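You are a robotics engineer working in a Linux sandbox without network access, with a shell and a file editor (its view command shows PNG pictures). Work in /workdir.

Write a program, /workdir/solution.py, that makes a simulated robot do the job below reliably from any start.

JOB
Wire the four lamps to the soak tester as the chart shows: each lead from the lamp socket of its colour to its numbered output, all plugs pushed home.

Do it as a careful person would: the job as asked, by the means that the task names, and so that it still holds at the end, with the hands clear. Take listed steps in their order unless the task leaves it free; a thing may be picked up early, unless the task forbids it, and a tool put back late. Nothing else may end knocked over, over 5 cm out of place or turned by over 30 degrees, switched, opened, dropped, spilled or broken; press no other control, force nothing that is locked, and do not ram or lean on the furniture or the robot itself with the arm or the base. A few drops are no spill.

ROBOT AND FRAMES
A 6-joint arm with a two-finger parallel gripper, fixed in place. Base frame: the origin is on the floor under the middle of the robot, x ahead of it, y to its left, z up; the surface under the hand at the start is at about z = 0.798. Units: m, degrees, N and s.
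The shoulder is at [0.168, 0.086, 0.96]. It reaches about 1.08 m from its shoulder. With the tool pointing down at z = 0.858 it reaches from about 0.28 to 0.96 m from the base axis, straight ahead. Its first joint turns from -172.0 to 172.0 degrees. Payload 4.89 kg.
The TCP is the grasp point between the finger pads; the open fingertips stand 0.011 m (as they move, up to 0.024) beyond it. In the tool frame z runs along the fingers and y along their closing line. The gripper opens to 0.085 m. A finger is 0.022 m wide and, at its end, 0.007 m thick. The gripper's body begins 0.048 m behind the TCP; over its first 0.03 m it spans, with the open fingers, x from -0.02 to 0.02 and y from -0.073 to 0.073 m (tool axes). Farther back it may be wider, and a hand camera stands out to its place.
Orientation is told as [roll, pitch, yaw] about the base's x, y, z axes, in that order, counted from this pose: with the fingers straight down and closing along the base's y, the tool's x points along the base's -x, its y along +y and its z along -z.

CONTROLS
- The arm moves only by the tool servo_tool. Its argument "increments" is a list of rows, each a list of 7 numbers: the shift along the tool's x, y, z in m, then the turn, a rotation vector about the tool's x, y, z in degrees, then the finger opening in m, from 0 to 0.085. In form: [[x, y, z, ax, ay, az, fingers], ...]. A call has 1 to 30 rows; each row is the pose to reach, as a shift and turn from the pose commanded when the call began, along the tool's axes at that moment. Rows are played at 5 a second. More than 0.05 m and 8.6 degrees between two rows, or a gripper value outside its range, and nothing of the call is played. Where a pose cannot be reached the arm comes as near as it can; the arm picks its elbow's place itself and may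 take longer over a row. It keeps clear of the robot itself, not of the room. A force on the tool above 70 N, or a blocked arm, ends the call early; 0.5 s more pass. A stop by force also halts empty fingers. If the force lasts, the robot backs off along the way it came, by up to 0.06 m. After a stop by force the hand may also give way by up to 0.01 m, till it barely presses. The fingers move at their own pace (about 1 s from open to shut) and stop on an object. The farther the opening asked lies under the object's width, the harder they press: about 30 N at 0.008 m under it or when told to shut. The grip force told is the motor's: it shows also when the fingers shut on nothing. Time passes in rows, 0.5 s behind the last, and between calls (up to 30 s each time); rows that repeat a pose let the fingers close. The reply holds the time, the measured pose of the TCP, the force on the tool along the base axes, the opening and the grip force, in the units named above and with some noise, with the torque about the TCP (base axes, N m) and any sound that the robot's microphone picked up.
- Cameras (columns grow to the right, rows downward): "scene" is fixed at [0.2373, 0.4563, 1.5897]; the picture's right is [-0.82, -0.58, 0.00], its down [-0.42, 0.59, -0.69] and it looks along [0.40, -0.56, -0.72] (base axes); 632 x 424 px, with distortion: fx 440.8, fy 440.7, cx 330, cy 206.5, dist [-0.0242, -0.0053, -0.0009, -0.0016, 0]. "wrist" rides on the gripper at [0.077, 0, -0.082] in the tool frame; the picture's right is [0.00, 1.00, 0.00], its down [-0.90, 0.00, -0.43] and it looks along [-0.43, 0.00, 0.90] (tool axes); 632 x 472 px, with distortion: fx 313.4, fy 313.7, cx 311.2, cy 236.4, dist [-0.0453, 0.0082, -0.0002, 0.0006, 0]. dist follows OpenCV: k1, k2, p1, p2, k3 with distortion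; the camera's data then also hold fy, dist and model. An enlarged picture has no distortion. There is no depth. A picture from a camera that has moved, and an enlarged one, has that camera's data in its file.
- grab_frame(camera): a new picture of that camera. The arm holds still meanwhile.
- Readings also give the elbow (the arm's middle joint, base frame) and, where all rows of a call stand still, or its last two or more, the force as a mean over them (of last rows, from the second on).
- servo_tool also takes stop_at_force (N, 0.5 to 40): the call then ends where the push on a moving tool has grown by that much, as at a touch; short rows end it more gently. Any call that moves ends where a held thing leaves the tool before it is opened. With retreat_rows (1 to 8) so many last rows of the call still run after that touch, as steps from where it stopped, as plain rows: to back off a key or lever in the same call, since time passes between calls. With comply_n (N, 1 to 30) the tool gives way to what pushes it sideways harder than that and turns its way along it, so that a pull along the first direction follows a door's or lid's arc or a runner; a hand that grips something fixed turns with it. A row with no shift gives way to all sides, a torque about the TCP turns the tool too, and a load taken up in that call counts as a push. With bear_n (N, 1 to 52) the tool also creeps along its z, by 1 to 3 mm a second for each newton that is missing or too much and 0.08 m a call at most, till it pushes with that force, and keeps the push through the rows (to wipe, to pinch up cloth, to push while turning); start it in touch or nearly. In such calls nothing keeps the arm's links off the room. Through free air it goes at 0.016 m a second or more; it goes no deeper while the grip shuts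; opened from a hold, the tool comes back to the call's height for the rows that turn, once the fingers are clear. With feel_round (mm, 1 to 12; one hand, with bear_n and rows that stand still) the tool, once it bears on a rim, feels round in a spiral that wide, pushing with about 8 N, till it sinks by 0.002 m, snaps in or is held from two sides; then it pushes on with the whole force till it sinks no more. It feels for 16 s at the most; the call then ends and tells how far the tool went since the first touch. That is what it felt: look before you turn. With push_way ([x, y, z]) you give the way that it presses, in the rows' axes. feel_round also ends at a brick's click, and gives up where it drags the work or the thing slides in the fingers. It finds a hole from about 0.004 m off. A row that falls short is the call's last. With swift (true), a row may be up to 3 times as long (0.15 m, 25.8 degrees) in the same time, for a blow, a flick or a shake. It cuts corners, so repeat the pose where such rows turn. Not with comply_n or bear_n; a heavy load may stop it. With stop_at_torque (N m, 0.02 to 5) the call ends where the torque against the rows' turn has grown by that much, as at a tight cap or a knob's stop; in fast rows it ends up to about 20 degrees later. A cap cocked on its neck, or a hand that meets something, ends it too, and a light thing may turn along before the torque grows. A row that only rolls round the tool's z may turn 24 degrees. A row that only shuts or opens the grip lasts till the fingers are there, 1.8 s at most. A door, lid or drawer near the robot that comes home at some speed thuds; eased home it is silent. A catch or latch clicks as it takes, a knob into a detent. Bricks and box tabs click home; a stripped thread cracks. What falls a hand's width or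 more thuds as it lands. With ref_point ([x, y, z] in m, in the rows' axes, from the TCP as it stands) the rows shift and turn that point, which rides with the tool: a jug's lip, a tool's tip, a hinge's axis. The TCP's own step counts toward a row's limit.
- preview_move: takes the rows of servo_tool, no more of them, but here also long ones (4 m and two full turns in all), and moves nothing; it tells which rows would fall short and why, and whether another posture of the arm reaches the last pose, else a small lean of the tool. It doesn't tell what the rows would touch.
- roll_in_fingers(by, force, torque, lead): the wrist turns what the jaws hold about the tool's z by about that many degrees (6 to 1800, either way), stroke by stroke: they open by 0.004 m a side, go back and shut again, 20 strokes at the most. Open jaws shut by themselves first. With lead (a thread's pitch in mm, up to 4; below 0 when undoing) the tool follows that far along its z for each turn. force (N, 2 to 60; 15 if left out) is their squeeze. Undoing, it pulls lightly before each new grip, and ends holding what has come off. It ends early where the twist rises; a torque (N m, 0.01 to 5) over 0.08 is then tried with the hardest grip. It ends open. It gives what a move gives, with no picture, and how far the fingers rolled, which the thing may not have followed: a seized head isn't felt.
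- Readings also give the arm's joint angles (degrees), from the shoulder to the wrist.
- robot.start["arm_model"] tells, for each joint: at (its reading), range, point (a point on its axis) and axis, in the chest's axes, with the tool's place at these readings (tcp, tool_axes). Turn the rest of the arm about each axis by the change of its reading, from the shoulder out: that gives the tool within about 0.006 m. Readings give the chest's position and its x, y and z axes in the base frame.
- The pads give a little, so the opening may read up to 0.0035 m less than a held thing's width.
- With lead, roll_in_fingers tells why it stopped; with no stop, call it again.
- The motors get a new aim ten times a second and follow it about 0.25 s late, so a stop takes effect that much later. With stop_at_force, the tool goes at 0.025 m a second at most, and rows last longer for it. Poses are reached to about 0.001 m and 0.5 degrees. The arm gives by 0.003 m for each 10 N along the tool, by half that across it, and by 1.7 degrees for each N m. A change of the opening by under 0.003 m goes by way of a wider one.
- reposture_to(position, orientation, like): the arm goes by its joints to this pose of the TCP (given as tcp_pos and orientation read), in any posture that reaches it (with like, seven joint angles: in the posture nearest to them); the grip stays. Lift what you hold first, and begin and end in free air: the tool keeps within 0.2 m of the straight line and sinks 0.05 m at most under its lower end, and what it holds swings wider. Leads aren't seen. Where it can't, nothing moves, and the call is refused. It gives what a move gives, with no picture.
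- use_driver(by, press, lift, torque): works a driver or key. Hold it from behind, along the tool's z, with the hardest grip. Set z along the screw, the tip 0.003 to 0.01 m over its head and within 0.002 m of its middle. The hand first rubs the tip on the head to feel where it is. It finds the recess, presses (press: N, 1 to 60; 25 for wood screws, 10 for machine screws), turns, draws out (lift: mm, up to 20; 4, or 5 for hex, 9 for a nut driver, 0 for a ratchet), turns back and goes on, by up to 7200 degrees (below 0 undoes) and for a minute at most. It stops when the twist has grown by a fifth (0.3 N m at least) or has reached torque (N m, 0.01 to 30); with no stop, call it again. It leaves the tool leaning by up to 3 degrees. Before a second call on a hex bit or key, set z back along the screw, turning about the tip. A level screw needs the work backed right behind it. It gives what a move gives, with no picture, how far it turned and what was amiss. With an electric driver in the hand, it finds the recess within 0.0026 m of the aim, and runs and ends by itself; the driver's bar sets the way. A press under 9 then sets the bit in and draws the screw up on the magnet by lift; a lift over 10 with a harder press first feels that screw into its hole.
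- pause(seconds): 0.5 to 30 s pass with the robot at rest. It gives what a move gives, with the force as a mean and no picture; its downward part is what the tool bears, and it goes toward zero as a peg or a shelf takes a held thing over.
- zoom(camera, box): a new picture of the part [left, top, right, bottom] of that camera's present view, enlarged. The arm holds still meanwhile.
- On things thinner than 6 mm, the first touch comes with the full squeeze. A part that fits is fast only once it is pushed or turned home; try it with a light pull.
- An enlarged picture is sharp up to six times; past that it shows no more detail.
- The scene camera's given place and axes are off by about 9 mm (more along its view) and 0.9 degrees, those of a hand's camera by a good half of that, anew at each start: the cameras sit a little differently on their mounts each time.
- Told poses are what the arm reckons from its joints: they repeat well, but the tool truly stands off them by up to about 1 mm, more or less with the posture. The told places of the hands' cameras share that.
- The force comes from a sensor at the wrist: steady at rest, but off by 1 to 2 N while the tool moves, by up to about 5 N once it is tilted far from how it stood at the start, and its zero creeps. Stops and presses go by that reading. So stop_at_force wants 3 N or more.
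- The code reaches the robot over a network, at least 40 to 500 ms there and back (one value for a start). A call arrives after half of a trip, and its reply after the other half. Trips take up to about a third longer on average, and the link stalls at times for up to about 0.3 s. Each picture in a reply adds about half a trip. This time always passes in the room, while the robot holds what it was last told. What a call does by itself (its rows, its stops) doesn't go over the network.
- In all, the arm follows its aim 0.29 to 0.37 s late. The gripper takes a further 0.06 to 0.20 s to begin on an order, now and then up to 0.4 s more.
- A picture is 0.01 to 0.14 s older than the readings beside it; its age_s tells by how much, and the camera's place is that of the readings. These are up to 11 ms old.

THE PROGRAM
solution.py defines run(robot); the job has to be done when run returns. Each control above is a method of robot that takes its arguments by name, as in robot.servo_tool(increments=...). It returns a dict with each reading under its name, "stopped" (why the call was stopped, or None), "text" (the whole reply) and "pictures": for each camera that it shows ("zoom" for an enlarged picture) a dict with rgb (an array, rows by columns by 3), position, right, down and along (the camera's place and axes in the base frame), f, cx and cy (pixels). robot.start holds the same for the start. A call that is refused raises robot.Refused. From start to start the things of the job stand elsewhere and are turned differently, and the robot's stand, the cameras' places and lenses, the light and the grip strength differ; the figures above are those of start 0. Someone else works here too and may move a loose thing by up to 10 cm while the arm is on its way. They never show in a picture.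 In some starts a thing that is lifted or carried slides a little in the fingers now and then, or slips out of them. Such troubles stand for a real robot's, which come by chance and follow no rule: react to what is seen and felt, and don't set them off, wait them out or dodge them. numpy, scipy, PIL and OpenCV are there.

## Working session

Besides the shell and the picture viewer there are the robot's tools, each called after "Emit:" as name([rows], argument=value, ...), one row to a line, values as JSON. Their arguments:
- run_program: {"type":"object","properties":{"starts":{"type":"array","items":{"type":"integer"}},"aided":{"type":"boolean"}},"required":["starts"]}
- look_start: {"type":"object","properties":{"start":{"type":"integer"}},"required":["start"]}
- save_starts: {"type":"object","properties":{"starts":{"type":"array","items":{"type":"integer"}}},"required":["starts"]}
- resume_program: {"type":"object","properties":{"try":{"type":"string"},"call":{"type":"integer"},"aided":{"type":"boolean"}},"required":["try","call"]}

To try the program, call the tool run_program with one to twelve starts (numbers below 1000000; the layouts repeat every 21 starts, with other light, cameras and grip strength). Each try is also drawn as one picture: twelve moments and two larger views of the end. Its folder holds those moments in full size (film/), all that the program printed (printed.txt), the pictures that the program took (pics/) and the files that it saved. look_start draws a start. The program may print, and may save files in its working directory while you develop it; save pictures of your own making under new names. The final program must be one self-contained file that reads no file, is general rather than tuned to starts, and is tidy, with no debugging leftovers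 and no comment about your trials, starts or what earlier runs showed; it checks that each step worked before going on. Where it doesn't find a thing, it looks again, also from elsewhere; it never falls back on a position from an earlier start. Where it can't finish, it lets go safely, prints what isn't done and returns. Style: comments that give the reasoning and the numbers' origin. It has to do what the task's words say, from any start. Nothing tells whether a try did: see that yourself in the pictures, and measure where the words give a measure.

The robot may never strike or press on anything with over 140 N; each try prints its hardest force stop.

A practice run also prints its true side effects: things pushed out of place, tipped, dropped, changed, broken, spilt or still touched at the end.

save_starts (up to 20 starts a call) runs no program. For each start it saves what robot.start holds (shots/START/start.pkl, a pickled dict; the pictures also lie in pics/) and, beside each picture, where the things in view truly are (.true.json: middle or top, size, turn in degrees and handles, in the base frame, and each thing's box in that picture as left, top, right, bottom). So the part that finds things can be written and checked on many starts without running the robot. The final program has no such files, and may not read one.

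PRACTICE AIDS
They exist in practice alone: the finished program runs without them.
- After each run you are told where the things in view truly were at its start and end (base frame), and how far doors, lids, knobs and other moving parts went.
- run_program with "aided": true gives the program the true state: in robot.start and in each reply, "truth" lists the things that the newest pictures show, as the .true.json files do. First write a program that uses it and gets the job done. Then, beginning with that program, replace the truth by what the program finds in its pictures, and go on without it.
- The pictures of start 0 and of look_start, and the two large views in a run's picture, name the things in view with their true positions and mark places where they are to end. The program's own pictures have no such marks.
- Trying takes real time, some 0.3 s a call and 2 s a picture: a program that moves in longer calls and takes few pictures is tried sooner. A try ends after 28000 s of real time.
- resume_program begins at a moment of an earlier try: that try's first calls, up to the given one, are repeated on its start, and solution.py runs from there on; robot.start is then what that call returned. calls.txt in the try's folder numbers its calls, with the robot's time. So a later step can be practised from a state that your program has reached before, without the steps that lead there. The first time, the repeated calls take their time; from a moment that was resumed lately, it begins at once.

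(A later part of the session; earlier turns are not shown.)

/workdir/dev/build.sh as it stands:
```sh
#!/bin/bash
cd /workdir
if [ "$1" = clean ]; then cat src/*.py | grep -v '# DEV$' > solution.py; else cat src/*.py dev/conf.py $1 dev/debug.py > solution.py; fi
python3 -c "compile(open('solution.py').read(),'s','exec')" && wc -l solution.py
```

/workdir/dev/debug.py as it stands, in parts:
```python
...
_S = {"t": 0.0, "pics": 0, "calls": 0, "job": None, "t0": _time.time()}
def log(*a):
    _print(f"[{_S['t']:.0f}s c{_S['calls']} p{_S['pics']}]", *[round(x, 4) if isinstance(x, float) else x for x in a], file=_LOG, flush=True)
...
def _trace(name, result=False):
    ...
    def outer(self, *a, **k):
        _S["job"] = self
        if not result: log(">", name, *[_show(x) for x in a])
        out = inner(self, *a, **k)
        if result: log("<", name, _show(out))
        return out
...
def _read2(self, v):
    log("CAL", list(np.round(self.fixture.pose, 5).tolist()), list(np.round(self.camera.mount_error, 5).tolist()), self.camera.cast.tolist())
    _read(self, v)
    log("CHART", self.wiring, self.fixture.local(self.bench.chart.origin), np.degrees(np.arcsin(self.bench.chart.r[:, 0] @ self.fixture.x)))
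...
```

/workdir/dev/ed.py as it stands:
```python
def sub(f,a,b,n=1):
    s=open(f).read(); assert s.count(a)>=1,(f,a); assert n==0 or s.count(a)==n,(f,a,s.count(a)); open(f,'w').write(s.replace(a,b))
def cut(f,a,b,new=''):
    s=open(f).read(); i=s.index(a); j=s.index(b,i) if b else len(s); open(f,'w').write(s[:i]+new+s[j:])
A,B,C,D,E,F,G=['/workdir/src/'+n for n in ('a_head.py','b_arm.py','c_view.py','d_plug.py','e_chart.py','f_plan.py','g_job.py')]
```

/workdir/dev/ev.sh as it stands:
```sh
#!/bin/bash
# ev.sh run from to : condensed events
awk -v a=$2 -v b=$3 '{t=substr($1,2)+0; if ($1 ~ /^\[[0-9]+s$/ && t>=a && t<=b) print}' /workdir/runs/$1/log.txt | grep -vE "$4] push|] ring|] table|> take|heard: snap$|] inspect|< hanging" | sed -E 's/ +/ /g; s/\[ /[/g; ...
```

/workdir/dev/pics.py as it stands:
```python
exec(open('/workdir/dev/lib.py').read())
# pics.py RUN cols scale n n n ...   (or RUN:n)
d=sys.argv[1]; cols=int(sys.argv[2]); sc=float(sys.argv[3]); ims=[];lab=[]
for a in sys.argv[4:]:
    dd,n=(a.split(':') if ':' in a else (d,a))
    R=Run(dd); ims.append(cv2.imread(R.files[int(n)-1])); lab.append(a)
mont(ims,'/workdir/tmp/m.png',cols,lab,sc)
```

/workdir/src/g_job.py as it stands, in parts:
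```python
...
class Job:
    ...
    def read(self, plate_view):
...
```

Emit:
run_program(starts=[0,1,3,4,11,16], aided=true)

```text
start 0: the program crashed; ended at 24 s after 19 calls; force stops 0; side effects: none; picture: runs/021_start0/film.png
truly, at the start (base frame, m): orange test lead middle [0.624, 0.036, 0.743]; orange plug middle [0.477, 0.023, 0.747], turned -79.0 degrees; orange plug middle [0.77, 0.027, 0.747], turned -95.0 degrees; blue test lead middle [0.605, -0.558, 0.743]; blue plug middle [0.458, -0.551, 0.747], turned -93.0 degrees; orange test lead middle [0.532, 0.064, 0.743]; orange plug middle [0.388, 0.059, 0.747], turned -87.0 degrees; orange plug middle [0.676, 0.067, 0.747], turned -89.0 degrees; blue test lead middle [0.663, -0.628, 0.743]; blue plug middle [0.52, -0.609, 0.747], turned -97.0 degrees; blue plug middle [0.806, -0.644, 0.747], turned -95.0 degrees; orange test lead middle [0.54, 0.122, 0.743]; orange plug middle [0.394, 0.115, 0.747], turned -88.0 degrees; orange plug middle [0.687, 0.127, 0.747], turned -88.0 degrees; blue test lead middle [0.571, -0.627, 0.745]; blue plug middle [0.426, -0.644, 0.747], turned -88.0 degrees
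truly, at the end (base frame, m): orange test lead middle [0.624, 0.036, 0.743]; orange plug middle [0.477, 0.023, 0.747], turned -79.0 degrees; orange plug middle [0.77, 0.027, 0.747], turned -95.0 degrees; blue test lead middle [0.605, -0.558, 0.743]; blue plug middle [0.458, -0.551, 0.747], turned -93.0 degrees; blue plug middle [0.751, -0.564, 0.747], turned -95.0 degrees; orange test lead middle [0.532, 0.064, 0.743]; orange plug middle [0.388, 0.059, 0.747], turned -87.0 degrees; orange plug middle [0.676, 0.067, 0.747], turned -89.0 degrees; blue test lead middle [0.663, -0.628, 0.743]; blue plug middle [0.52, -0.609, 0.747], turned -97.0 degrees; orange test lead middle [0.54, 0.122, 0.743]; orange plug middle [0.394, 0.115, 0.747], turned -88.0 degrees; orange plug middle [0.687, 0.127, 0.747], turned -88.0 degrees; blue test lead middle [0.571, -0.627, 0.745]; blue plug middle [0.426, -0.644, 0.747], turned -88.0 degrees

Traceback (most recent call last):
  File "solution.py", line 1847, in run
    try: _run(_Robot(robot))
         ~~~~^^^^^^^^^^^^^^^
  File "solution.py", line 1741, in run
    job.work()
    ~~~~~~~~^^
  File "solution.py", line 1776, in work
    self.attempt("a", self.first_end, 15, None, 0, put_down=self.lay_out)
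    ~~~~~~~~~~~~^^^^^^^^^^^^^^^^^^^^^^^^^^^^^^^^^^^^^^^^^^^^^^^^^^^^^^^^^
  File "solution.py", line 1648, in attempt
    step(*arguments)
    ~~~~^^^^^^^^^^^^
  File "solution.py", line 1668, in first_end
    self.fetch(output)
    ~~~~~~~~~~^^^^^^^^
  File "solution.py", line 1417, in fetch
    if not (self.fetch_from_table(socket)
            ~~~~~~~~~~~~~~~~~~~~~^^^^^^^^
  File "solution.py", line 1327, in fetch_from_table
    log("table", [(_show(g.plug), round(g.cost, 1)) if g else None for g in grips])  # DEV
                   ~~~~~^^^^^^^^
  File "solution.py", line 1812, in _show
    f = _S["job"].fixture
        ^^^^^^^^^^^^^^^^^
AttributeError: 'NoneType' object has no attribute 'fixture'

start 1: the program crashed; ended at 23 s after 19 calls; force stops 0; side effects: none; picture: runs/021_start1/film.png
truly, at the start (base frame, m): orange test lead middle [0.6, 0.188, 0.743]; orange plug middle [0.453, 0.196, 0.747], turned -93.0 degrees; orange plug middle [0.746, 0.179, 0.747], turned -93.0 degrees; blue test lead middle [0.58, -0.406, 0.743]; blue plug middle [0.434, -0.402, 0.747], turned -91.0 degrees; blue plug middle [0.727, -0.408, 0.747], turned -91.0 degrees; orange test lead middle [0.716, 0.26, 0.743]; orange plug middle [0.573, 0.251, 0.747], turned -88.0 degrees; orange plug middle [0.859, 0.271, 0.747], turned -87.0 degrees; blue test lead middle [0.713, -0.445, 0.743]; blue plug middle [0.57, -0.443, 0.748], turned -93.0 degrees; blue plug middle [0.857, -0.436, 0.748], turned -84.0 degrees; orange test lead middle [0.624, 0.305, 0.744]; orange plug middle [0.49, 0.365, 0.747], turned -114.0 degrees; orange plug middle [0.755, 0.238, 0.748], turned -118.0 degrees; blue test lead middle [0.637, -0.472, 0.743]
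truly, at the end (base frame, m): orange test lead middle [0.6, 0.188, 0.743]; orange plug middle [0.453, 0.196, 0.747], turned -93.0 degrees; orange plug middle [0.746, 0.179, 0.747], turned -93.0 degrees; blue test lead middle [0.58, -0.406, 0.743]; blue plug middle [0.434, -0.402, 0.747], turned -91.0 degrees; blue plug middle [0.727, -0.408, 0.747], turned -91.0 degrees; orange test lead middle [0.716, 0.26, 0.743]; orange plug middle [0.573, 0.251, 0.747], turned -88.0 degrees; orange plug middle [0.859, 0.271, 0.747], turned -87.0 degrees; blue test lead middle [0.713, -0.445, 0.743]; blue plug middle [0.57, -0.443, 0.748], turned -93.0 degrees; blue plug middle [0.857, -0.436, 0.748], turned -84.0 degrees; orange test lead middle [0.624, 0.305, 0.744]; orange plug middle [0.49, 0.365, 0.747], turned -114.0 degrees; orange plug middle [0.755, 0.238, 0.748], turned -118.0 degrees; blue test lead middle [0.637, -0.472, 0.743]

Traceback (most recent call last):
  File "solution.py", line 1847, in run
    try: _run(_Robot(robot))
         ~~~~^^^^^^^^^^^^^^^
  File "solution.py", line 1741, in run
    job.work()
    ~~~~~~~~^^
  File "solution.py", line 1776, in work
    self.attempt("a", self.first_end, 15, None, 0, put_down=self.lay_out)
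    ~~~~~~~~~~~~^^^^^^^^^^^^^^^^^^^^^^^^^^^^^^^^^^^^^^^^^^^^^^^^^^^^^^^^^
  File "solution.py", line 1648, in attempt
    step(*arguments)
    ~~~~^^^^^^^^^^^^
  File "solution.py", line 1668, in first_end
    self.fetch(output)
    ~~~~~~~~~~^^^^^^^^
  File "solution.py", line 1417, in fetch
    if not (self.fetch_from_table(socket)
            ~~~~~~~~~~~~~~~~~~~~~^^^^^^^^
  File "solution.py", line 1327, in fetch_from_table
    log("table", [(_show(g.plug), round(g.cost, 1)) if g else None for g in grips])  # DEV
                   ~~~~~^^^^^^^^
  File "solution.py", line 1812, in _show
    f = _S["job"].fixture
        ^^^^^^^^^^^^^^^^^
AttributeError: 'NoneType' object has no attribute 'fixture'

start 3: the program crashed; ended at 24 s after 19 calls; force stops 0; side effects: none; picture: runs/021_start3/film.png
truly, at the start (base frame, m): orange test lead middle [0.499, 0.125, 0.743]; orange plug middle [0.352, 0.119, 0.747], turned -88.0 degrees; orange plug middle [0.645, 0.129, 0.747], turned -88.0 degrees; blue test lead middle [0.509, -0.45, 0.743]; blue plug middle [0.362, -0.452, 0.747], turned -89.0 degrees; blue plug middle [0.656, -0.447, 0.747], turned -89.0 degrees; orange test lead middle [0.517, 0.182, 0.743]; orange plug middle [0.374, 0.192, 0.747], turned -93.0 degrees; orange plug middle [0.661, 0.175, 0.747], turned -93.0 degrees; blue test lead middle [0.507, -0.501, 0.743]; blue plug middle [0.363, -0.5, 0.747], turned -90.0 degrees; blue plug middle [0.651, -0.5, 0.747], turned -90.0 degrees; orange test lead middle [0.567, 0.256, 0.743]; orange plug middle [0.43, 0.307, 0.747], turned -109.0 degrees; orange plug middle [0.706, 0.214, 0.747], turned -101.0 degrees; blue test lead middle [0.487, -0.549, 0.743]
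truly, at the end (base frame, m): orange test lead middle [0.499, 0.125, 0.743]; orange plug middle [0.352, 0.119, 0.747], turned -88.0 degrees; orange plug middle [0.645, 0.129, 0.747], turned -88.0 degrees; blue test lead middle [0.509, -0.45, 0.743]; blue plug middle [0.362, -0.452, 0.747], turned -89.0 degrees; blue plug middle [0.656, -0.447, 0.747], turned -89.0 degrees; orange test lead middle [0.517, 0.182, 0.743]; orange plug middle [0.374, 0.192, 0.747], turned -93.0 degrees; orange plug middle [0.661, 0.175, 0.747], turned -93.0 degrees; blue test lead middle [0.507, -0.501, 0.743]; blue plug middle [0.363, -0.5, 0.747], turned -90.0 degrees; blue plug middle [0.651, -0.5, 0.747], turned -90.0 degrees; orange test lead middle [0.567, 0.256, 0.743]; orange plug middle [0.43, 0.307, 0.747], turned -109.0 degrees; orange plug middle [0.706, 0.214, 0.747], turned -101.0 degrees; blue test lead middle [0.487, -0.549, 0.743]

Traceback (most recent call last):
  File "solution.py", line 1847, in run
    try: _run(_Robot(robot))
         ~~~~^^^^^^^^^^^^^^^
  File "solution.py", line 1741, in run
    job.work()
    ~~~~~~~~^^
  File "solution.py", line 1776, in work
    self.attempt("a", self.first_end, 15, None, 0, put_down=self.lay_out)
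    ~~~~~~~~~~~~^^^^^^^^^^^^^^^^^^^^^^^^^^^^^^^^^^^^^^^^^^^^^^^^^^^^^^^^^
  File "solution.py", line 1648, in attempt
    step(*arguments)
    ~~~~^^^^^^^^^^^^
  File "solution.py", line 1668, in first_end
    self.fetch(output)
    ~~~~~~~~~~^^^^^^^^
  File "solution.py", line 1417, in fetch
    if not (self.fetch_from_table(socket)
            ~~~~~~~~~~~~~~~~~~~~~^^^^^^^^
  File "solution.py", line 1327, in fetch_from_table
    log("table", [(_show(g.plug), round(g.cost, 1)) if g else None for g in grips])  # DEV
                   ~~~~~^^^^^^^^
  File "solution.py", line 1812, in _show
    f = _S["job"].fixture
        ^^^^^^^^^^^^^^^^^
AttributeError: 'NoneType' object has no attribute 'fixture'

start 4: the program crashed; ended at 26 s after 19 calls; force stops 0; side effects: none; picture: runs/021_start4/film.png
truly, at the start (base frame, m): orange test lead middle [0.49, 0.128, 0.743]; orange plug middle [0.343, 0.128, 0.747], turned -89.0 degrees; orange plug middle [0.637, 0.13, 0.747], turned -87.0 degrees; blue test lead middle [0.578, -0.465, 0.743]; blue plug middle [0.432, -0.478, 0.747], turned -85.0 degrees; blue plug middle [0.725, -0.451, 0.747], turned -85.0 degrees; orange test lead middle [0.606, 0.139, 0.743]; orange plug middle [0.463, 0.151, 0.747], turned -94.0 degrees; orange plug middle [0.749, 0.127, 0.747], turned -95.0 degrees; blue test lead middle [0.495, -0.488, 0.743]; blue plug middle [0.352, -0.496, 0.747], turned -86.0 degrees; blue plug middle [0.639, -0.478, 0.747], turned -86.0 degrees; orange test lead middle [0.551, 0.193, 0.743]; orange plug middle [0.405, 0.213, 0.747], turned -98.0 degrees; orange plug middle [0.696, 0.172, 0.747], turned -98.0 degrees; blue test lead middle [0.55, -0.555, 0.743]
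truly, at the end (base frame, m): orange test lead middle [0.49, 0.128, 0.743]; orange plug middle [0.343, 0.128, 0.747], turned -89.0 degrees; orange plug middle [0.637, 0.13, 0.747], turned -87.0 degrees; blue test lead middle [0.578, -0.465, 0.743]; blue plug middle [0.432, -0.478, 0.747], turned -85.0 degrees; blue plug middle [0.725, -0.451, 0.747], turned -85.0 degrees; orange test lead middle [0.606, 0.139, 0.743]; orange plug middle [0.463, 0.151, 0.747], turned -94.0 degrees; orange plug middle [0.749, 0.127, 0.747], turned -95.0 degrees; blue test lead middle [0.495, -0.488, 0.743]; blue plug middle [0.352, -0.496, 0.747], turned -86.0 degrees; blue plug middle [0.639, -0.478, 0.747], turned -86.0 degrees; orange test lead middle [0.551, 0.193, 0.743]; orange plug middle [0.405, 0.213, 0.747], turned -98.0 degrees; orange plug middle [0.696, 0.172, 0.747], turned -98.0 degrees; blue test lead middle [0.55, -0.555, 0.743]

Traceback (most recent call last):
  File "solution.py", line 1847, in run
    try: _run(_Robot(robot))
         ~~~~^^^^^^^^^^^^^^^
  File "solution.py", line 1741, in run
    job.work()
    ~~~~~~~~^^
  File "solution.py", line 1776, in work
    self.attempt("a", self.first_end, 15, None, 0, put_down=self.lay_out)
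    ~~~~~~~~~~~~^^^^^^^^^^^^^^^^^^^^^^^^^^^^^^^^^^^^^^^^^^^^^^^^^^^^^^^^^
  File "solution.py", line 1648, in attempt
    step(*arguments)
    ~~~~^^^^^^^^^^^^
  File "solution.py", line 1668, in first_end
    self.fetch(output)
    ~~~~~~~~~~^^^^^^^^
  File "solution.py", line 1417, in fetch
    if not (self.fetch_from_table(socket)
            ~~~~~~~~~~~~~~~~~~~~~^^^^^^^^
  File "solution.py", line 1327, in fetch_from_table
    log("table", [(_show(g.plug), round(g.cost, 1)) if g else None for g in grips])  # DEV
                   ~~~~~^^^^^^^^
  File "solution.py", line 1812, in _show
    f = _S["job"].fixture
        ^^^^^^^^^^^^^^^^^
AttributeError: 'NoneType' object has no attribute 'fixture'

start 11: the program crashed; ended at 29 s after 19 calls; force stops 0; side effects: none; picture: runs/021_start11/film.png
truly, at the start (base frame, m): orange test lead middle [0.608, 0.073, 0.743]; orange plug middle [0.461, 0.075, 0.747], turned -91.0 degrees; orange plug middle [0.755, 0.07, 0.747], turned -91.0 degrees; blue test lead middle [0.711, -0.487, 0.743]; blue plug middle [0.565, -0.492, 0.747], turned -88.0 degrees; blue plug middle [0.858, -0.48, 0.747], turned -88.0 degrees; orange test lead middle [0.736, 0.146, 0.743]; orange plug middle [0.593, 0.141, 0.747], turned -87.0 degrees; orange plug middle [0.88, 0.155, 0.747], turned -85.0 degrees; blue test lead middle [0.687, -0.558, 0.745]; blue plug middle [0.546, -0.536, 0.747], turned -102.0 degrees; blue plug middle [0.831, -0.56, 0.747], turned -91.0 degrees; orange test lead middle [0.693, 0.214, 0.744]; orange plug middle [0.548, 0.187, 0.747], turned -82.0 degrees; orange plug middle [0.838, 0.237, 0.747], turned -82.0 degrees; blue test lead middle [0.641, -0.551, 0.743]
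truly, at the end (base frame, m): orange test lead middle [0.608, 0.073, 0.743]; orange plug middle [0.461, 0.075, 0.747], turned -91.0 degrees; orange plug middle [0.755, 0.07, 0.747], turned -91.0 degrees; blue test lead middle [0.711, -0.487, 0.743]; blue plug middle [0.858, -0.48, 0.747], turned -88.0 degrees; orange test lead middle [0.736, 0.146, 0.743]; orange plug middle [0.593, 0.141, 0.747], turned -87.0 degrees; orange plug middle [0.88, 0.155, 0.747], turned -85.0 degrees; blue plug middle [0.831, -0.56, 0.747], turned -91.0 degrees; orange test lead middle [0.693, 0.214, 0.744]; orange plug middle [0.548, 0.187, 0.747], turned -82.0 degrees; orange plug middle [0.838, 0.237, 0.747], turned -82.0 degrees; blue test lead middle [0.641, -0.551, 0.743]; blue plug middle [0.783, -0.512, 0.747], turned -77.0 degrees; orange test lead middle [0.656, 0.2, 0.743]; orange plug middle [0.52, 0.248, 0.747], turned -107.0 degrees

Traceback (most recent call last):
  File "solution.py", line 1847, in run
    try: _run(_Robot(robot))
         ~~~~^^^^^^^^^^^^^^^
  File "solution.py", line 1741, in run
    job.work()
    ~~~~~~~~^^
  File "solution.py", line 1776, in work
    self.attempt("a", self.first_end, 15, None, 0, put_down=self.lay_out)
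    ~~~~~~~~~~~~^^^^^^^^^^^^^^^^^^^^^^^^^^^^^^^^^^^^^^^^^^^^^^^^^^^^^^^^^
  File "solution.py", line 1648, in attempt
    step(*arguments)
    ~~~~^^^^^^^^^^^^
  File "solution.py", line 1668, in first_end
    self.fetch(output)
    ~~~~~~~~~~^^^^^^^^
  File "solution.py", line 1417, in fetch
    if not (self.fetch_from_table(socket)
            ~~~~~~~~~~~~~~~~~~~~~^^^^^^^^
  File "solution.py", line 1327, in fetch_from_table
    log("table", [(_show(g.plug), round(g.cost, 1)) if g else None for g in grips])  # DEV
                   ~~~~~^^^^^^^^
  File "solution.py", line 1812, in _show
    f = _S["job"].fixture
        ^^^^^^^^^^^^^^^^^
AttributeError: 'NoneType' object has no attribute 'fixture'

start 16: the program crashed; ended at 22 s after 19 calls; force stops 0; side effects: none; picture: runs/021_start16/film.png
truly, at the start (base frame, m): orange test lead middle [0.485, -0.22, 0.743]; orange plug middle [0.388, -0.109, 0.747], turned -137.0 degrees; orange plug middle [0.571, -0.339, 0.747], turned -146.0 degrees; blue test lead middle [0.034, -0.652, 0.746]; blue plug middle [-0.058, -0.54, 0.747], turned -133.0 degrees; blue plug middle [0.078, -0.787, 0.747], turned -172.0 degrees; orange test lead middle [0.557, -0.263, 0.743]; orange plug middle [0.464, -0.153, 0.747], turned -135.0 degrees; orange plug middle [0.639, -0.381, 0.747], turned -149.0 degrees; blue test lead middle [0.145, -0.73, 0.743]; blue plug middle [0.027, -0.65, 0.747], turned -130.0 degrees; blue plug middle [0.272, -0.798, 0.747], turned -115.0 degrees; orange test lead middle [0.561, -0.187, 0.743]; orange plug middle [0.474, -0.069, 0.747], turned -144.0 degrees; orange plug middle [0.648, -0.306, 0.747], turned -144.0 degrees; blue test lead middle [0.06, -0.717,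 0.743]
truly, at the end (base frame, m): orange test lead middle [0.485, -0.22, 0.743]; orange plug middle [0.388, -0.109, 0.747], turned -137.0 degrees; orange plug middle [0.571, -0.339, 0.747], turned -146.0 degrees; blue test lead middle [0.034, -0.652, 0.746]; blue plug middle [-0.058, -0.54, 0.747], turned -133.0 degrees; orange test lead middle [0.557, -0.263, 0.743]; orange plug middle [0.464, -0.153, 0.747], turned -135.0 degrees; orange plug middle [0.639, -0.381, 0.747], turned -149.0 degrees; blue test lead middle [0.145, -0.73, 0.743]; blue plug middle [0.027, -0.65, 0.747], turned -130.0 degrees; blue plug middle [0.272, -0.798, 0.747], turned -115.0 degrees; orange test lead middle [0.561, -0.187, 0.743]; orange plug middle [0.474, -0.069, 0.747], turned -144.0 degrees; orange plug middle [0.648, -0.306, 0.747], turned -144.0 degrees; blue plug middle [0.177, -0.805, 0.747], turned -127.0 degrees; orange test lead middle [0.586, -0.125, 0.743]

Traceback (most recent call last):
  File "solution.py", line 1847, in run
    try: _run(_Robot(robot))
         ~~~~^^^^^^^^^^^^^^^
  File "solution.py", line 1741, in run
    job.work()
    ~~~~~~~~^^
  File "solution.py", line 1776, in work
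    self.attempt("a", self.first_end, 15, None, 0, put_down=self.lay_out)
    ~~~~~~~~~~~~^^^^^^^^^^^^^^^^^^^^^^^^^^^^^^^^^^^^^^^^^^^^^^^^^^^^^^^^^
  File "solution.py", line 1648, in attempt
    step(*arguments)
    ~~~~^^^^^^^^^^^^
  File "solution.py", line 1668, in first_end
    self.fetch(output)
    ~~~~~~~~~~^^^^^^^^
  File "solution.py", line 1417, in fetch
    if not (self.fetch_from_table(socket)
            ~~~~~~~~~~~~~~~~~~~~~^^^^^^^^
  File "solution.py", line 1327, in fetch_from_table
    log("table", [(_show(g.plug), round(g.cost, 1)) if g else None for g in grips])  # DEV
                   ~~~~~^^^^^^^^
  File "solution.py", line 1812, in _show
    f = _S["job"].fixture
        ^^^^^^^^^^^^^^^^^
AttributeError: 'NoneType' object has no attribute 'fixture'
```

```bash
cd /workdir && python3 - <<'E'
exec(open('dev/ed.py').read())
sub('dev/debug.py','''    log("CAL", list''','''    _S["job"] = self
    log("CAL", list''')
E
dev/build.sh dev/e14.py
```

```text
1849 solution.py
```

Emit:
run_program(starts=[0,1,3,4,11,16], aided=true)

```text
start 0: the program ran to its end; ended at 210 s after 138 calls; force stops 0; side effects: none; picture: runs/022_start0/film.png
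truly, at the start (base frame, m): orange test lead middle [0.624, 0.036, 0.743]; orange plug middle [0.477, 0.023, 0.747], turned -79.0 degrees; orange plug middle [0.77, 0.027, 0.747], turned -95.0 degrees; blue test lead middle [0.605, -0.558, 0.743]; blue plug middle [0.458, -0.551, 0.747], turned -93.0 degrees; orange test lead middle [0.532, 0.064, 0.743]; orange plug middle [0.388, 0.059, 0.747], turned -87.0 degrees; orange plug middle [0.676, 0.067, 0.747], turned -89.0 degrees; blue test lead middle [0.663, -0.628, 0.743]; blue plug middle [0.52, -0.609, 0.747], turned -97.0 degrees; blue plug middle [0.806, -0.644, 0.747], turned -95.0 degrees; orange test lead middle [0.54, 0.122, 0.743]; orange plug middle [0.394, 0.115, 0.747], turned -88.0 degrees; orange plug middle [0.687, 0.127, 0.747], turned -88.0 degrees; blue test lead middle [0.571, -0.627, 0.745]; blue plug middle [0.426, -0.644, 0.747], turned -88.0 degrees
truly, at the end (base frame, m): orange test lead middle [0.592, 0.068, 0.745]; orange plug middle [0.716, 0.08, 0.748], turned 156.0 degrees; orange plug middle [0.447, 0.088, 0.748], turned 82.0 degrees; blue test lead middle [0.605, -0.56, 0.743]; blue plug middle [0.459, -0.552, 0.748], turned -96.0 degrees; blue plug middle [0.751, -0.565, 0.748], turned -95.0 degrees; orange test lead middle [0.532, 0.063, 0.743]; orange plug middle [0.388, 0.059, 0.748], turned -86.0 degrees; orange plug middle [0.676, 0.066, 0.748], turned -88.0 degrees; blue test lead middle [0.663, -0.628, 0.743]; blue plug middle [0.52, -0.609, 0.747], turned -97.0 degrees; blue plug middle [0.806, -0.644, 0.747], turned -95.0 degrees; orange test lead middle [0.54, 0.122, 0.743]; orange plug middle [0.394, 0.115, 0.747], turned -88.0 degrees; orange plug middle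 [0.687, 0.127, 0.747], turned -88.0 degrees; blue test lead middle [0.571, -0.627, 0.745]
Not done: lamp D, blue lead, to output 6.

start 1: the program ran to its end; ended at 188 s after 134 calls; force stops 0; side effects: none; picture: runs/022_start1/film.png
truly, at the start (base frame, m): orange test lead middle [0.6, 0.188, 0.743]; orange plug middle [0.453, 0.196, 0.747], turned -93.0 degrees; orange plug middle [0.746, 0.179, 0.747], turned -93.0 degrees; blue test lead middle [0.58, -0.406, 0.743]; blue plug middle [0.434, -0.402, 0.747], turned -91.0 degrees; blue plug middle [0.727, -0.408, 0.747], turned -91.0 degrees; orange test lead middle [0.716, 0.26, 0.743]; orange plug middle [0.573, 0.251, 0.747], turned -88.0 degrees; orange plug middle [0.859, 0.271, 0.747], turned -87.0 degrees; blue test lead middle [0.713, -0.445, 0.743]; blue plug middle [0.57, -0.443, 0.748], turned -93.0 degrees; blue plug middle [0.857, -0.436, 0.748], turned -84.0 degrees; orange test lead middle [0.624, 0.305, 0.744]; orange plug middle [0.49, 0.365, 0.747], turned -114.0 degrees; orange plug middle [0.755, 0.238, 0.748], turned -118.0 degrees; blue test lead middle [0.637, -0.472, 0.743]
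truly, at the end (base frame, m): orange test lead middle [0.551, -0.36, 0.766]; orange plug middle [0.443, -0.37, 0.756], turned 69.0 degrees; orange plug middle [0.612, -0.254, 0.772], turned -129.0 degrees; blue test lead middle [0.58, -0.407, 0.743]; blue plug middle [0.434, -0.403, 0.748], turned -93.0 degrees; blue plug middle [0.727, -0.409, 0.748], turned -91.0 degrees; orange test lead middle [0.716, 0.26, 0.743]; orange plug middle [0.573, 0.251, 0.747], turned -88.0 degrees; orange plug middle [0.859, 0.271, 0.747], turned -87.0 degrees; blue test lead middle [0.713, -0.445, 0.743]; blue plug middle [0.57, -0.443, 0.748], turned -93.0 degrees; blue plug middle [0.857, -0.436, 0.748], turned -84.0 degrees; orange test lead middle [0.624, 0.305, 0.744]; orange plug middle [0.49, 0.365, 0.747], turned -114.0 degrees; orange plug middle [0.755, 0.238, 0.748], turned -118.0 degrees; blue test lead middle [0.637, -0.472, 0.743]
Not done: lamp D, blue lead, to output 6.

start 3: the program ran to its end; ended at 38 s after 29 calls; force stops 0; side effects: none; picture: runs/022_start3/film.png
truly, at the start (base frame, m): orange test lead middle [0.499, 0.125, 0.743]; orange plug middle [0.352, 0.119, 0.747], turned -88.0 degrees; orange plug middle [0.645, 0.129, 0.747], turned -88.0 degrees; blue test lead middle [0.509, -0.45, 0.743]; blue plug middle [0.362, -0.452, 0.747], turned -89.0 degrees; blue plug middle [0.656, -0.447, 0.747], turned -89.0 degrees; orange test lead middle [0.517, 0.182, 0.743]; orange plug middle [0.374, 0.192, 0.747], turned -93.0 degrees; orange plug middle [0.661, 0.175, 0.747], turned -93.0 degrees; blue test lead middle [0.507, -0.501, 0.743]; blue plug middle [0.363, -0.5, 0.747], turned -90.0 degrees; blue plug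 middle [0.651, -0.5, 0.747], turned -90.0 degrees; orange test lead middle [0.567, 0.256, 0.743]; orange plug middle [0.43, 0.307, 0.747], turned -109.0 degrees; orange plug middle [0.706, 0.214, 0.747], turned -101.0 degrees; blue test lead middle [0.487, -0.549, 0.743]
truly, at the end (base frame, m): orange test lead middle [0.499, 0.125, 0.743]; orange plug middle [0.352, 0.119, 0.747], turned -88.0 degrees; blue test lead middle [0.509, -0.45, 0.743]; blue plug middle [0.362, -0.452, 0.747], turned -89.0 degrees; blue plug middle [0.656, -0.447, 0.747], turned -89.0 degrees; orange test lead middle [0.517, 0.182, 0.743]; orange plug middle [0.374, 0.192, 0.747], turned -93.0 degrees; blue test lead middle [0.507, -0.501, 0.743]; blue plug middle [0.363, -0.5, 0.747], turned -90.0 degrees; blue plug middle [0.651, -0.5, 0.747], turned -90.0 degrees; blue test lead middle [0.487, -0.549, 0.743]; blue plug middle [0.34, -0.551, 0.747], turned -89.0 degrees; blue plug middle [0.634, -0.546, 0.747], turned -89.0 degrees; orange plug middle [0.436, 0.241, 0.747], turned -93.0 degrees; orange plug middle [0.721, 0.275, 0.747], turned -77.0 degrees; blue test lead middle [0.623, -0.615, 0.743]
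Not done: lamp D, blue lead, to output 6.

start 4: the program ran to its end; ended at 42 s after 29 calls; force stops 0; side effects: none; picture: runs/022_start4/film.png
truly, at the start (base frame, m): orange test lead middle [0.49, 0.128, 0.743]; orange plug middle [0.343, 0.128, 0.747], turned -89.0 degrees; orange plug middle [0.637, 0.13, 0.747], turned -87.0 degrees; blue test lead middle [0.578, -0.465, 0.743]; blue plug middle [0.432, -0.478, 0.747], turned -85.0 degrees; blue plug middle [0.725, -0.451, 0.747], turned -85.0 degrees; orange test lead middle [0.606, 0.139, 0.743]; orange plug middle [0.463, 0.151, 0.747], turned -94.0 degrees; orange plug middle [0.749, 0.127, 0.747], turned -95.0 degrees; blue test lead middle [0.495, -0.488, 0.743]; blue plug middle [0.352, -0.496, 0.747], turned -86.0 degrees; blue plug middle [0.639, -0.478, 0.747], turned -86.0 degrees; orange test lead middle [0.551, 0.193, 0.743]; orange plug middle [0.405, 0.213, 0.747], turned -98.0 degrees; orange plug middle [0.696, 0.172, 0.747], turned -98.0 degrees; blue test lead middle [0.55, -0.555, 0.743]
truly, at the end (base frame, m): orange test lead middle [0.49, 0.128, 0.743]; orange plug middle [0.343, 0.128, 0.747], turned -89.0 degrees; blue test lead middle [0.578, -0.465, 0.743]; blue plug middle [0.432, -0.478, 0.747], turned -85.0 degrees; blue plug middle [0.725, -0.451, 0.747], turned -85.0 degrees; orange test lead middle [0.606, 0.139, 0.743]; orange plug middle [0.463, 0.151, 0.747], turned -94.0 degrees; orange plug middle [0.749, 0.127, 0.747], turned -95.0 degrees; blue test lead middle [0.495, -0.488, 0.743]; blue plug middle [0.352, -0.496, 0.747], turned -86.0 degrees; blue plug middle [0.639, -0.478, 0.747], turned -86.0 degrees; orange test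 lead middle [0.551, 0.193, 0.743]; orange plug middle [0.405, 0.213, 0.747], turned -98.0 degrees; blue test lead middle [0.55, -0.555, 0.743]; blue plug middle [0.403, -0.553, 0.747], turned -91.0 degrees; blue plug middle [0.696, -0.556, 0.747], turned -91.0 degrees
Not done: lamp D, blue lead, to output 6.

start 11: the program ran to its end; ended at 46 s after 29 calls; force stops 0; side effects: none; picture: runs/022_start11/film.png
truly, at the start (base frame, m): orange test lead middle [0.608, 0.073, 0.743]; orange plug middle [0.461, 0.075, 0.747], turned -91.0 degrees; orange plug middle [0.755, 0.07, 0.747], turned -91.0 degrees; blue test lead middle [0.711, -0.487, 0.743]; blue plug middle [0.565, -0.492, 0.747], turned -88.0 degrees; blue plug middle [0.858, -0.48, 0.747], turned -88.0 degrees; orange test lead middle [0.736, 0.146, 0.743]; orange plug middle [0.593, 0.141, 0.747], turned -87.0 degrees; orange plug middle [0.88, 0.155, 0.747], turned -85.0 degrees; blue test lead middle [0.687, -0.558, 0.745]; blue plug middle [0.546, -0.536, 0.747], turned -102.0 degrees; blue plug middle [0.831, -0.56, 0.747], turned -91.0 degrees; orange test lead middle [0.693, 0.214, 0.744]; orange plug middle [0.548, 0.187, 0.747], turned -82.0 degrees; orange plug middle [0.838, 0.237, 0.747], turned -82.0 degrees; blue test lead middle [0.641, -0.551, 0.743]
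truly, at the end (base frame, m): orange test lead middle [0.608, 0.073, 0.743]; orange plug middle [0.461, 0.075, 0.747], turned -91.0 degrees; orange plug middle [0.755, 0.07, 0.747], turned -91.0 degrees; blue test lead middle [0.711, -0.487, 0.743]; blue plug middle [0.565, -0.492, 0.747], turned -88.0 degrees; blue plug middle [0.858, -0.48, 0.747], turned -88.0 degrees; orange test lead middle [0.736, 0.146, 0.743]; orange plug middle [0.593, 0.141, 0.747], turned -87.0 degrees; orange plug middle [0.88, 0.155, 0.747], turned -85.0 degrees; blue test lead middle [0.687, -0.558, 0.745]; blue plug middle [0.546, -0.536, 0.747], turned -102.0 degrees; blue plug middle [0.831, -0.56, 0.747], turned -91.0 degrees; orange test lead middle [0.693, 0.214, 0.744]; orange plug middle [0.548, 0.187, 0.747], turned -82.0 degrees; orange plug middle [0.838, 0.237, 0.747], turned -82.0 degrees; blue test lead middle [0.641, -0.551, 0.743]
Not done: lamp D, blue lead, to output 6.

start 16: the program ran to its end; ended at 38 s after 31 calls; force stops 0; side effects: none; picture: runs/022_start16/film.png
truly, at the start (base frame, m): orange test lead middle [0.485, -0.22, 0.743]; orange plug middle [0.388, -0.109, 0.747], turned -137.0 degrees; orange plug middle [0.571, -0.339, 0.747], turned -146.0 degrees; blue test lead middle [0.034, -0.652, 0.746]; blue plug middle [-0.058, -0.54, 0.747], turned -133.0 degrees; blue plug middle [0.078, -0.787, 0.747], turned -172.0 degrees; orange test lead middle [0.557, -0.263, 0.743]; orange plug middle [0.464, -0.153, 0.747], turned -135.0 degrees; orange plug middle [0.639, -0.381, 0.747], turned -149.0 degrees; blue test lead middle [0.145, -0.73, 0.743]; blue plug middle [0.027, -0.65, 0.747], turned -130.0 degrees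; blue plug middle [0.272, -0.798, 0.747], turned -115.0 degrees; orange test lead middle [0.561, -0.187, 0.743]; orange plug middle [0.474, -0.069, 0.747], turned -144.0 degrees; orange plug middle [0.648, -0.306, 0.747], turned -144.0 degrees; blue test lead middle [0.06, -0.717, 0.743]
truly, at the end (base frame, m): orange test lead middle [0.485, -0.22, 0.743]; orange plug middle [0.388, -0.109, 0.747], turned -137.0 degrees; orange plug middle [0.571, -0.339, 0.747], turned -146.0 degrees; blue test lead middle [0.034, -0.652, 0.746]; blue plug middle [-0.058, -0.54, 0.747], turned -133.0 degrees; blue plug middle [0.078, -0.787, 0.747], turned -172.0 degrees; orange test lead middle [0.557, -0.263, 0.743]; orange plug middle [0.464, -0.153, 0.747], turned -135.0 degrees; orange plug middle [0.639, -0.381, 0.747], turned -149.0 degrees; blue test lead middle [0.145, -0.73, 0.743]; blue plug middle [0.027, -0.65, 0.747], turned -130.0 degrees; blue plug middle [0.272, -0.798, 0.747], turned -115.0 degrees; orange test lead middle [0.561, -0.187, 0.743]; orange plug middle [0.474, -0.069, 0.747], turned -144.0 degrees; orange plug middle [0.648, -0.306, 0.747], turned -144.0 degrees; blue test lead middle [0.06, -0.717, 0.743]
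Not done: lamp D, blue lead, to output 6.
```

```bash
cd /workdir && for s in 3 4 11 16; do echo == $s; grep -v "Not done" runs/022_start$s/log.txt | tail -n +3 | cut -c1-250; done; echo == 0;  dev/ev.sh 022_start0 0 999 "Not done|" 200; echo == 1;  dev/ev.sh 022_start1 0 999 "Not done|" 200
```

```text
== 3
[23s c19 p7] table [('Plug(c=[-0.179  0.277 -0.021] pin=[-0.942 -0.004 -0.335] s=0.00)', 0.0), ('Plug(c=[ 0.1    0.287 -0.049] pin=[ 0.883 -0.469  0.   ] s=0.00)', 4.8), ('Plug(c=[ 0.116  0.334 -0.049] pin=[ 0.972 -0.233  0.   ] s=0.00)', 2.6), ('Plu
[23s c19 p7] > pick Grip(c=[-0.179  0.277 -0.021] pin=[-0.942 -0.004 -0.335] cost=0.0 held=[-3.129 -0.    22.501] 40) 15
[29s c22 p8] pick sees Plug(c=[-0.193  0.279 -0.049] pin=[-1.    -0.031  0.   ] s=0.79) []
[29s c22 p8] PRINT a: the orange plug is not where it was.
[38s c29 p9] RESULT []
[38s c29 p9] END real 55
== 4
[25s c19 p7] table [('Plug(c=[0.062 0.281 0.053] pin=[ 0.887  0.23  -0.401] s=0.00)', 1.1), ('Plug(c=[-0.184  0.285 -0.019] pin=[-0.93   0.023 -0.367] s=0.00)', 0.0), ('Plug(c=[ 0.207  0.286 -0.049] pin=[ 0.908 -0.419  0.   ] s=0.00)', 3.7), ('Plug(c
[25s c19 p7] > pick Grip(c=[-0.184  0.285 -0.019] pin=[-0.93   0.023 -0.367] cost=0.0 held=[-3.129 -0.    22.501] 40) 15
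[31s c22 p8] pick sees Plug(c=[-0.202  0.288 -0.049] pin=[-1.    -0.013  0.   ] s=0.65) []
[31s c22 p8] PRINT a: the orange plug is not where it was.
[41s c29 p9] RESULT []
[41s c29 p9] END real 57
== 11
[28s c19 p7] table [None, ('Plug(c=[-0.169  0.283 -0.02 ] pin=[-0.92  0.05 -0.39] s=0.00)', 0.0), ('Plug(c=[-0.053  0.351 -0.049] pin=[-0.999 -0.054  0.   ] s=0.00)', 0.0), ('Plug(c=[ 0.237  0.364 -0.049] pin=[ 0.964 -0.266  0.   ] s=0.00)', 3.2), ('
[28s c19 p7] > pick Grip(c=[-0.169  0.283 -0.02 ] pin=[-0.92  0.05 -0.39] cost=0.0 held=[-3.129  0.    22.501] 40) 15
[34s c22 p8] pick sees Plug(c=[-0.185  0.286 -0.049] pin=[-1.     0.019  0.   ] s=0.88) []
[34s c22 p8] PRINT a: the orange plug is not where it was.
[45s c29 p9] RESULT []
[45s c29 p9] END real 61
== 16
[21s c19 p7] table [None, ('Plug(c=[-0.194  0.307 -0.049] pin=[-1.     0.031  0.   ] s=0.00)', 0.0), ('Plug(c=[ 0.178  0.292 -0.049] pin=[ 0.909 -0.417 -0.   ] s=0.00)', 2.6), ('Plug(c=[-0.109  0.329 -0.049] pin=[-1. -0.  0.] s=0.00)', 0.0), ('Plug(c
[21s c19 p7] > pick Grip(c=[-0.194  0.307 -0.049] pin=[-1.     0.031  0.   ] cost=0.0 held=[-3.129  0.    22.501] 40) 15
[27s c22 p8] pick sees Plug(c=[-0.194  0.307 -0.049] pin=[-0.999  0.034  0.   ] s=0.98) ['TRUE c=[-0.192  0.308 -0.047] yaw=178 tilt=90']
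[27s c22 p8] > take Grip(c=[-0.194  0.307 -0.049] pin=[-0.999  0.034  0.   ] cost=0.0 held=[-3.129  0.    22.501] 40)
[30s c24 p8] STOP stopped in row 6: the force on the tool changed by as much as was asked; the commanded pose now lies on the row's line, as far along as the tool got
[30s c24 p8] PRINT a: the fingers landed on something.
[38s c31 p9] RESULT []
[38s c31 p9] END real 60
== 0
[15s c13 p5] CAL [0.5945, -0.25905, 0.79454, -0.01699] [3e-05, 0.00183, -0.00251, 0.26339, -0.62467, -0.6937] [1.018176555633545, 1.0064325332641602, 0.9744448661804199]
[19s c16 p6] CHART {10: 0, 8: 1, 9: 2, 12: 3, 11: 4, 14: 5, 15: 6, 13: 7} [0.176 0.018 -0.056] -7.5683
[23s c19 p7] > pick Grip(c=[-0.119 0.283 -0.049] pin=[-0.983 -0.182 0.] cost=0.0 sl40) 15
[29s c22 p8] pick sees (c=[-0.119 0.283 -0.049] pin=[-0.982 -0.19 0.] s=0.98) ['c=[-0.118 0.282 -0.048] yaw=11 tilt=90']
[35s c25 p8] closed 0.015 [4.5 -1.01 9.55]
[35s c25 p8] > lay 15 0
[54s c31 p10] HANG [0.033 -0.053 -0.216] [0.029 -0.05 -0.21] []
[59s c34 p12] film0 []
[62s c38 p14] film 1 []
[64s c42 p16] film 2 []
[67s c46 p18] film 3 []
[70s c50 p20] film 4 []
[70s c50 p20] > plug_in 15
[72s c52 p21] held: slide -1.7 depth 1.8 y 0.2 tilt -2.0
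[74s c54 p22] held: slide -0.2 depth 0.6 y -0.1 tilt 0.8
[90s c65 p23] RESULT []
[90s c65 p23] > unplug 15
[100s c70 p23] closed 0.015 [0.45 2.23 1.92]
[102s c71 p23] SOUND heard: pop
[102s c71 p23] > lay 15 0
[117s c77 p25] HANG [0.028 -0.049 -0.219] [0.029 -0.05 -0.21] []
[122s c80 p27] film0 []
[125s c84 p29] film 1 []
[127s c88 p31] film 2 []
[130s c92 p33] film 3 []
[133s c96 p35] film 4 []
[133s c96 p35] > plug_in 15
[135s c98 p36] held: slide -0.6 depth -0.3 y -0.0 tilt -1.6
[151s c109 p37] RESULT []
[151s c109 p37] > press_home 15
[161s c114 p37] closed 0.015 [0.3 2.03 2.07]
[168s c119 p37] > unplug 15
[176s c124 p37] closed 0.015 [-0.22 1.88 2.15]
[178s c125 p37] SOUND heard: pop
[178s c125 p37] > lay_out
[201s c132 p37] STOP stopped in row 6: the arm was blocked (forearm on something outside); the commanded pose is now the measured one
[209s c138 p38] LAID [np.float64(0.4200000000000001), np.float64(0.36000000000000004), np.float64(0.5200000000000002)]
[209s c138 p38] END real 434
== 1
[15s c13 p5] CAL [0.64442, -0.10971, 0.79462, 0.21554] [-0.00337, -0.00063, -0.00075, -0.42617, -0.10722, 0.08486] [1.0302791595458984, 1.0108652114868164, 0.9590225219726562]
[18s c16 p6] CHART {10: 0, 8: 1, 9: 2, 12: 3, 11: 4, 14: 5, 15: 6, 13: 7} [0.223 0.115 -0.056] -5.1478
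[22s c19 p7] > pick Grip(c=[-0.191 0.306 -0.049] pin=[-0.998 0.059 0.] cost=0.0 sl40) 15
[28s c22 p8] pick sees (c=[-0.191 0.306 -0.049] pin=[-0.998 0.059 0.] s=1.00) ['c=[-0.19 0.306 -0.048] yaw=177 tilt=90']
[34s c25 p8] closed 0.0149 [3.02 1.82 5.37]
[34s c25 p8] > lay 15 0
[52s c31 p10] HANG [0.031 -0.055 -0.217] [0.029 -0.05 -0.21] []
[56s c34 p12] film0 []
[59s c38 p14] film 1 []
[62s c42 p16] film 2 []
[64s c46 p18] film 3 []
[67s c50 p20] film 4 []
[67s c50 p20] > plug_in 15
[69s c52 p21] held: slide -1.2 depth 1.6 y -0.3 tilt -0.4
[71s c54 p22] held: slide -0.2 depth -0.2 y -0.1 tilt -0.5
[86s c65 p23] RESULT []
[86s c65 p23] > unplug 15
[95s c70 p23] closed 0.0149 [0.84 -0.12 2.85]
[97s c71 p23] SOUND heard: pop
[97s c71 p23] > lay 15 0
[114s c77 p25] HANG [0.024 -0.067 -0.218] [0.029 -0.05 -0.21] []
[119s c80 p27] film0 []
[122s c84 p29] film 1 []
[124s c88 p31] film 2 []
[127s c92 p33] film 3 []
[129s c96 p35] film 4 []
[129s c96 p35] > plug_in 15
[131s c98 p36] held: slide -0.6 depth 0.4 y 0.2 tilt 2.0
[146s c109 p37] RESULT []
[146s c109 p37] > press_home 15
[156s c114 p37] closed 0.0149 [0.58 -0.17 2.58]
[163s c119 p37] > unplug 15
[170s c124 p37] closed 0.0149 [0.54 -0.42 3.19]
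[172s c125 p37] SOUND heard: pop
[172s c125 p37] > lay_out
[172s c125 p37] > set_down -0.19512642793764115
[187s c134 p38] LAID [np.float64(0.32), np.float64(0.34), np.float64(0.5400000000000003)]
[187s c134 p38] END real 361
```

```bash
cd /workdir && python3 dev/pics.py 022_start0 4 0.62 9 11 13 15 17 19 20 23 24 26 28 30 32 34 35 37
```

```text
(no output)
```

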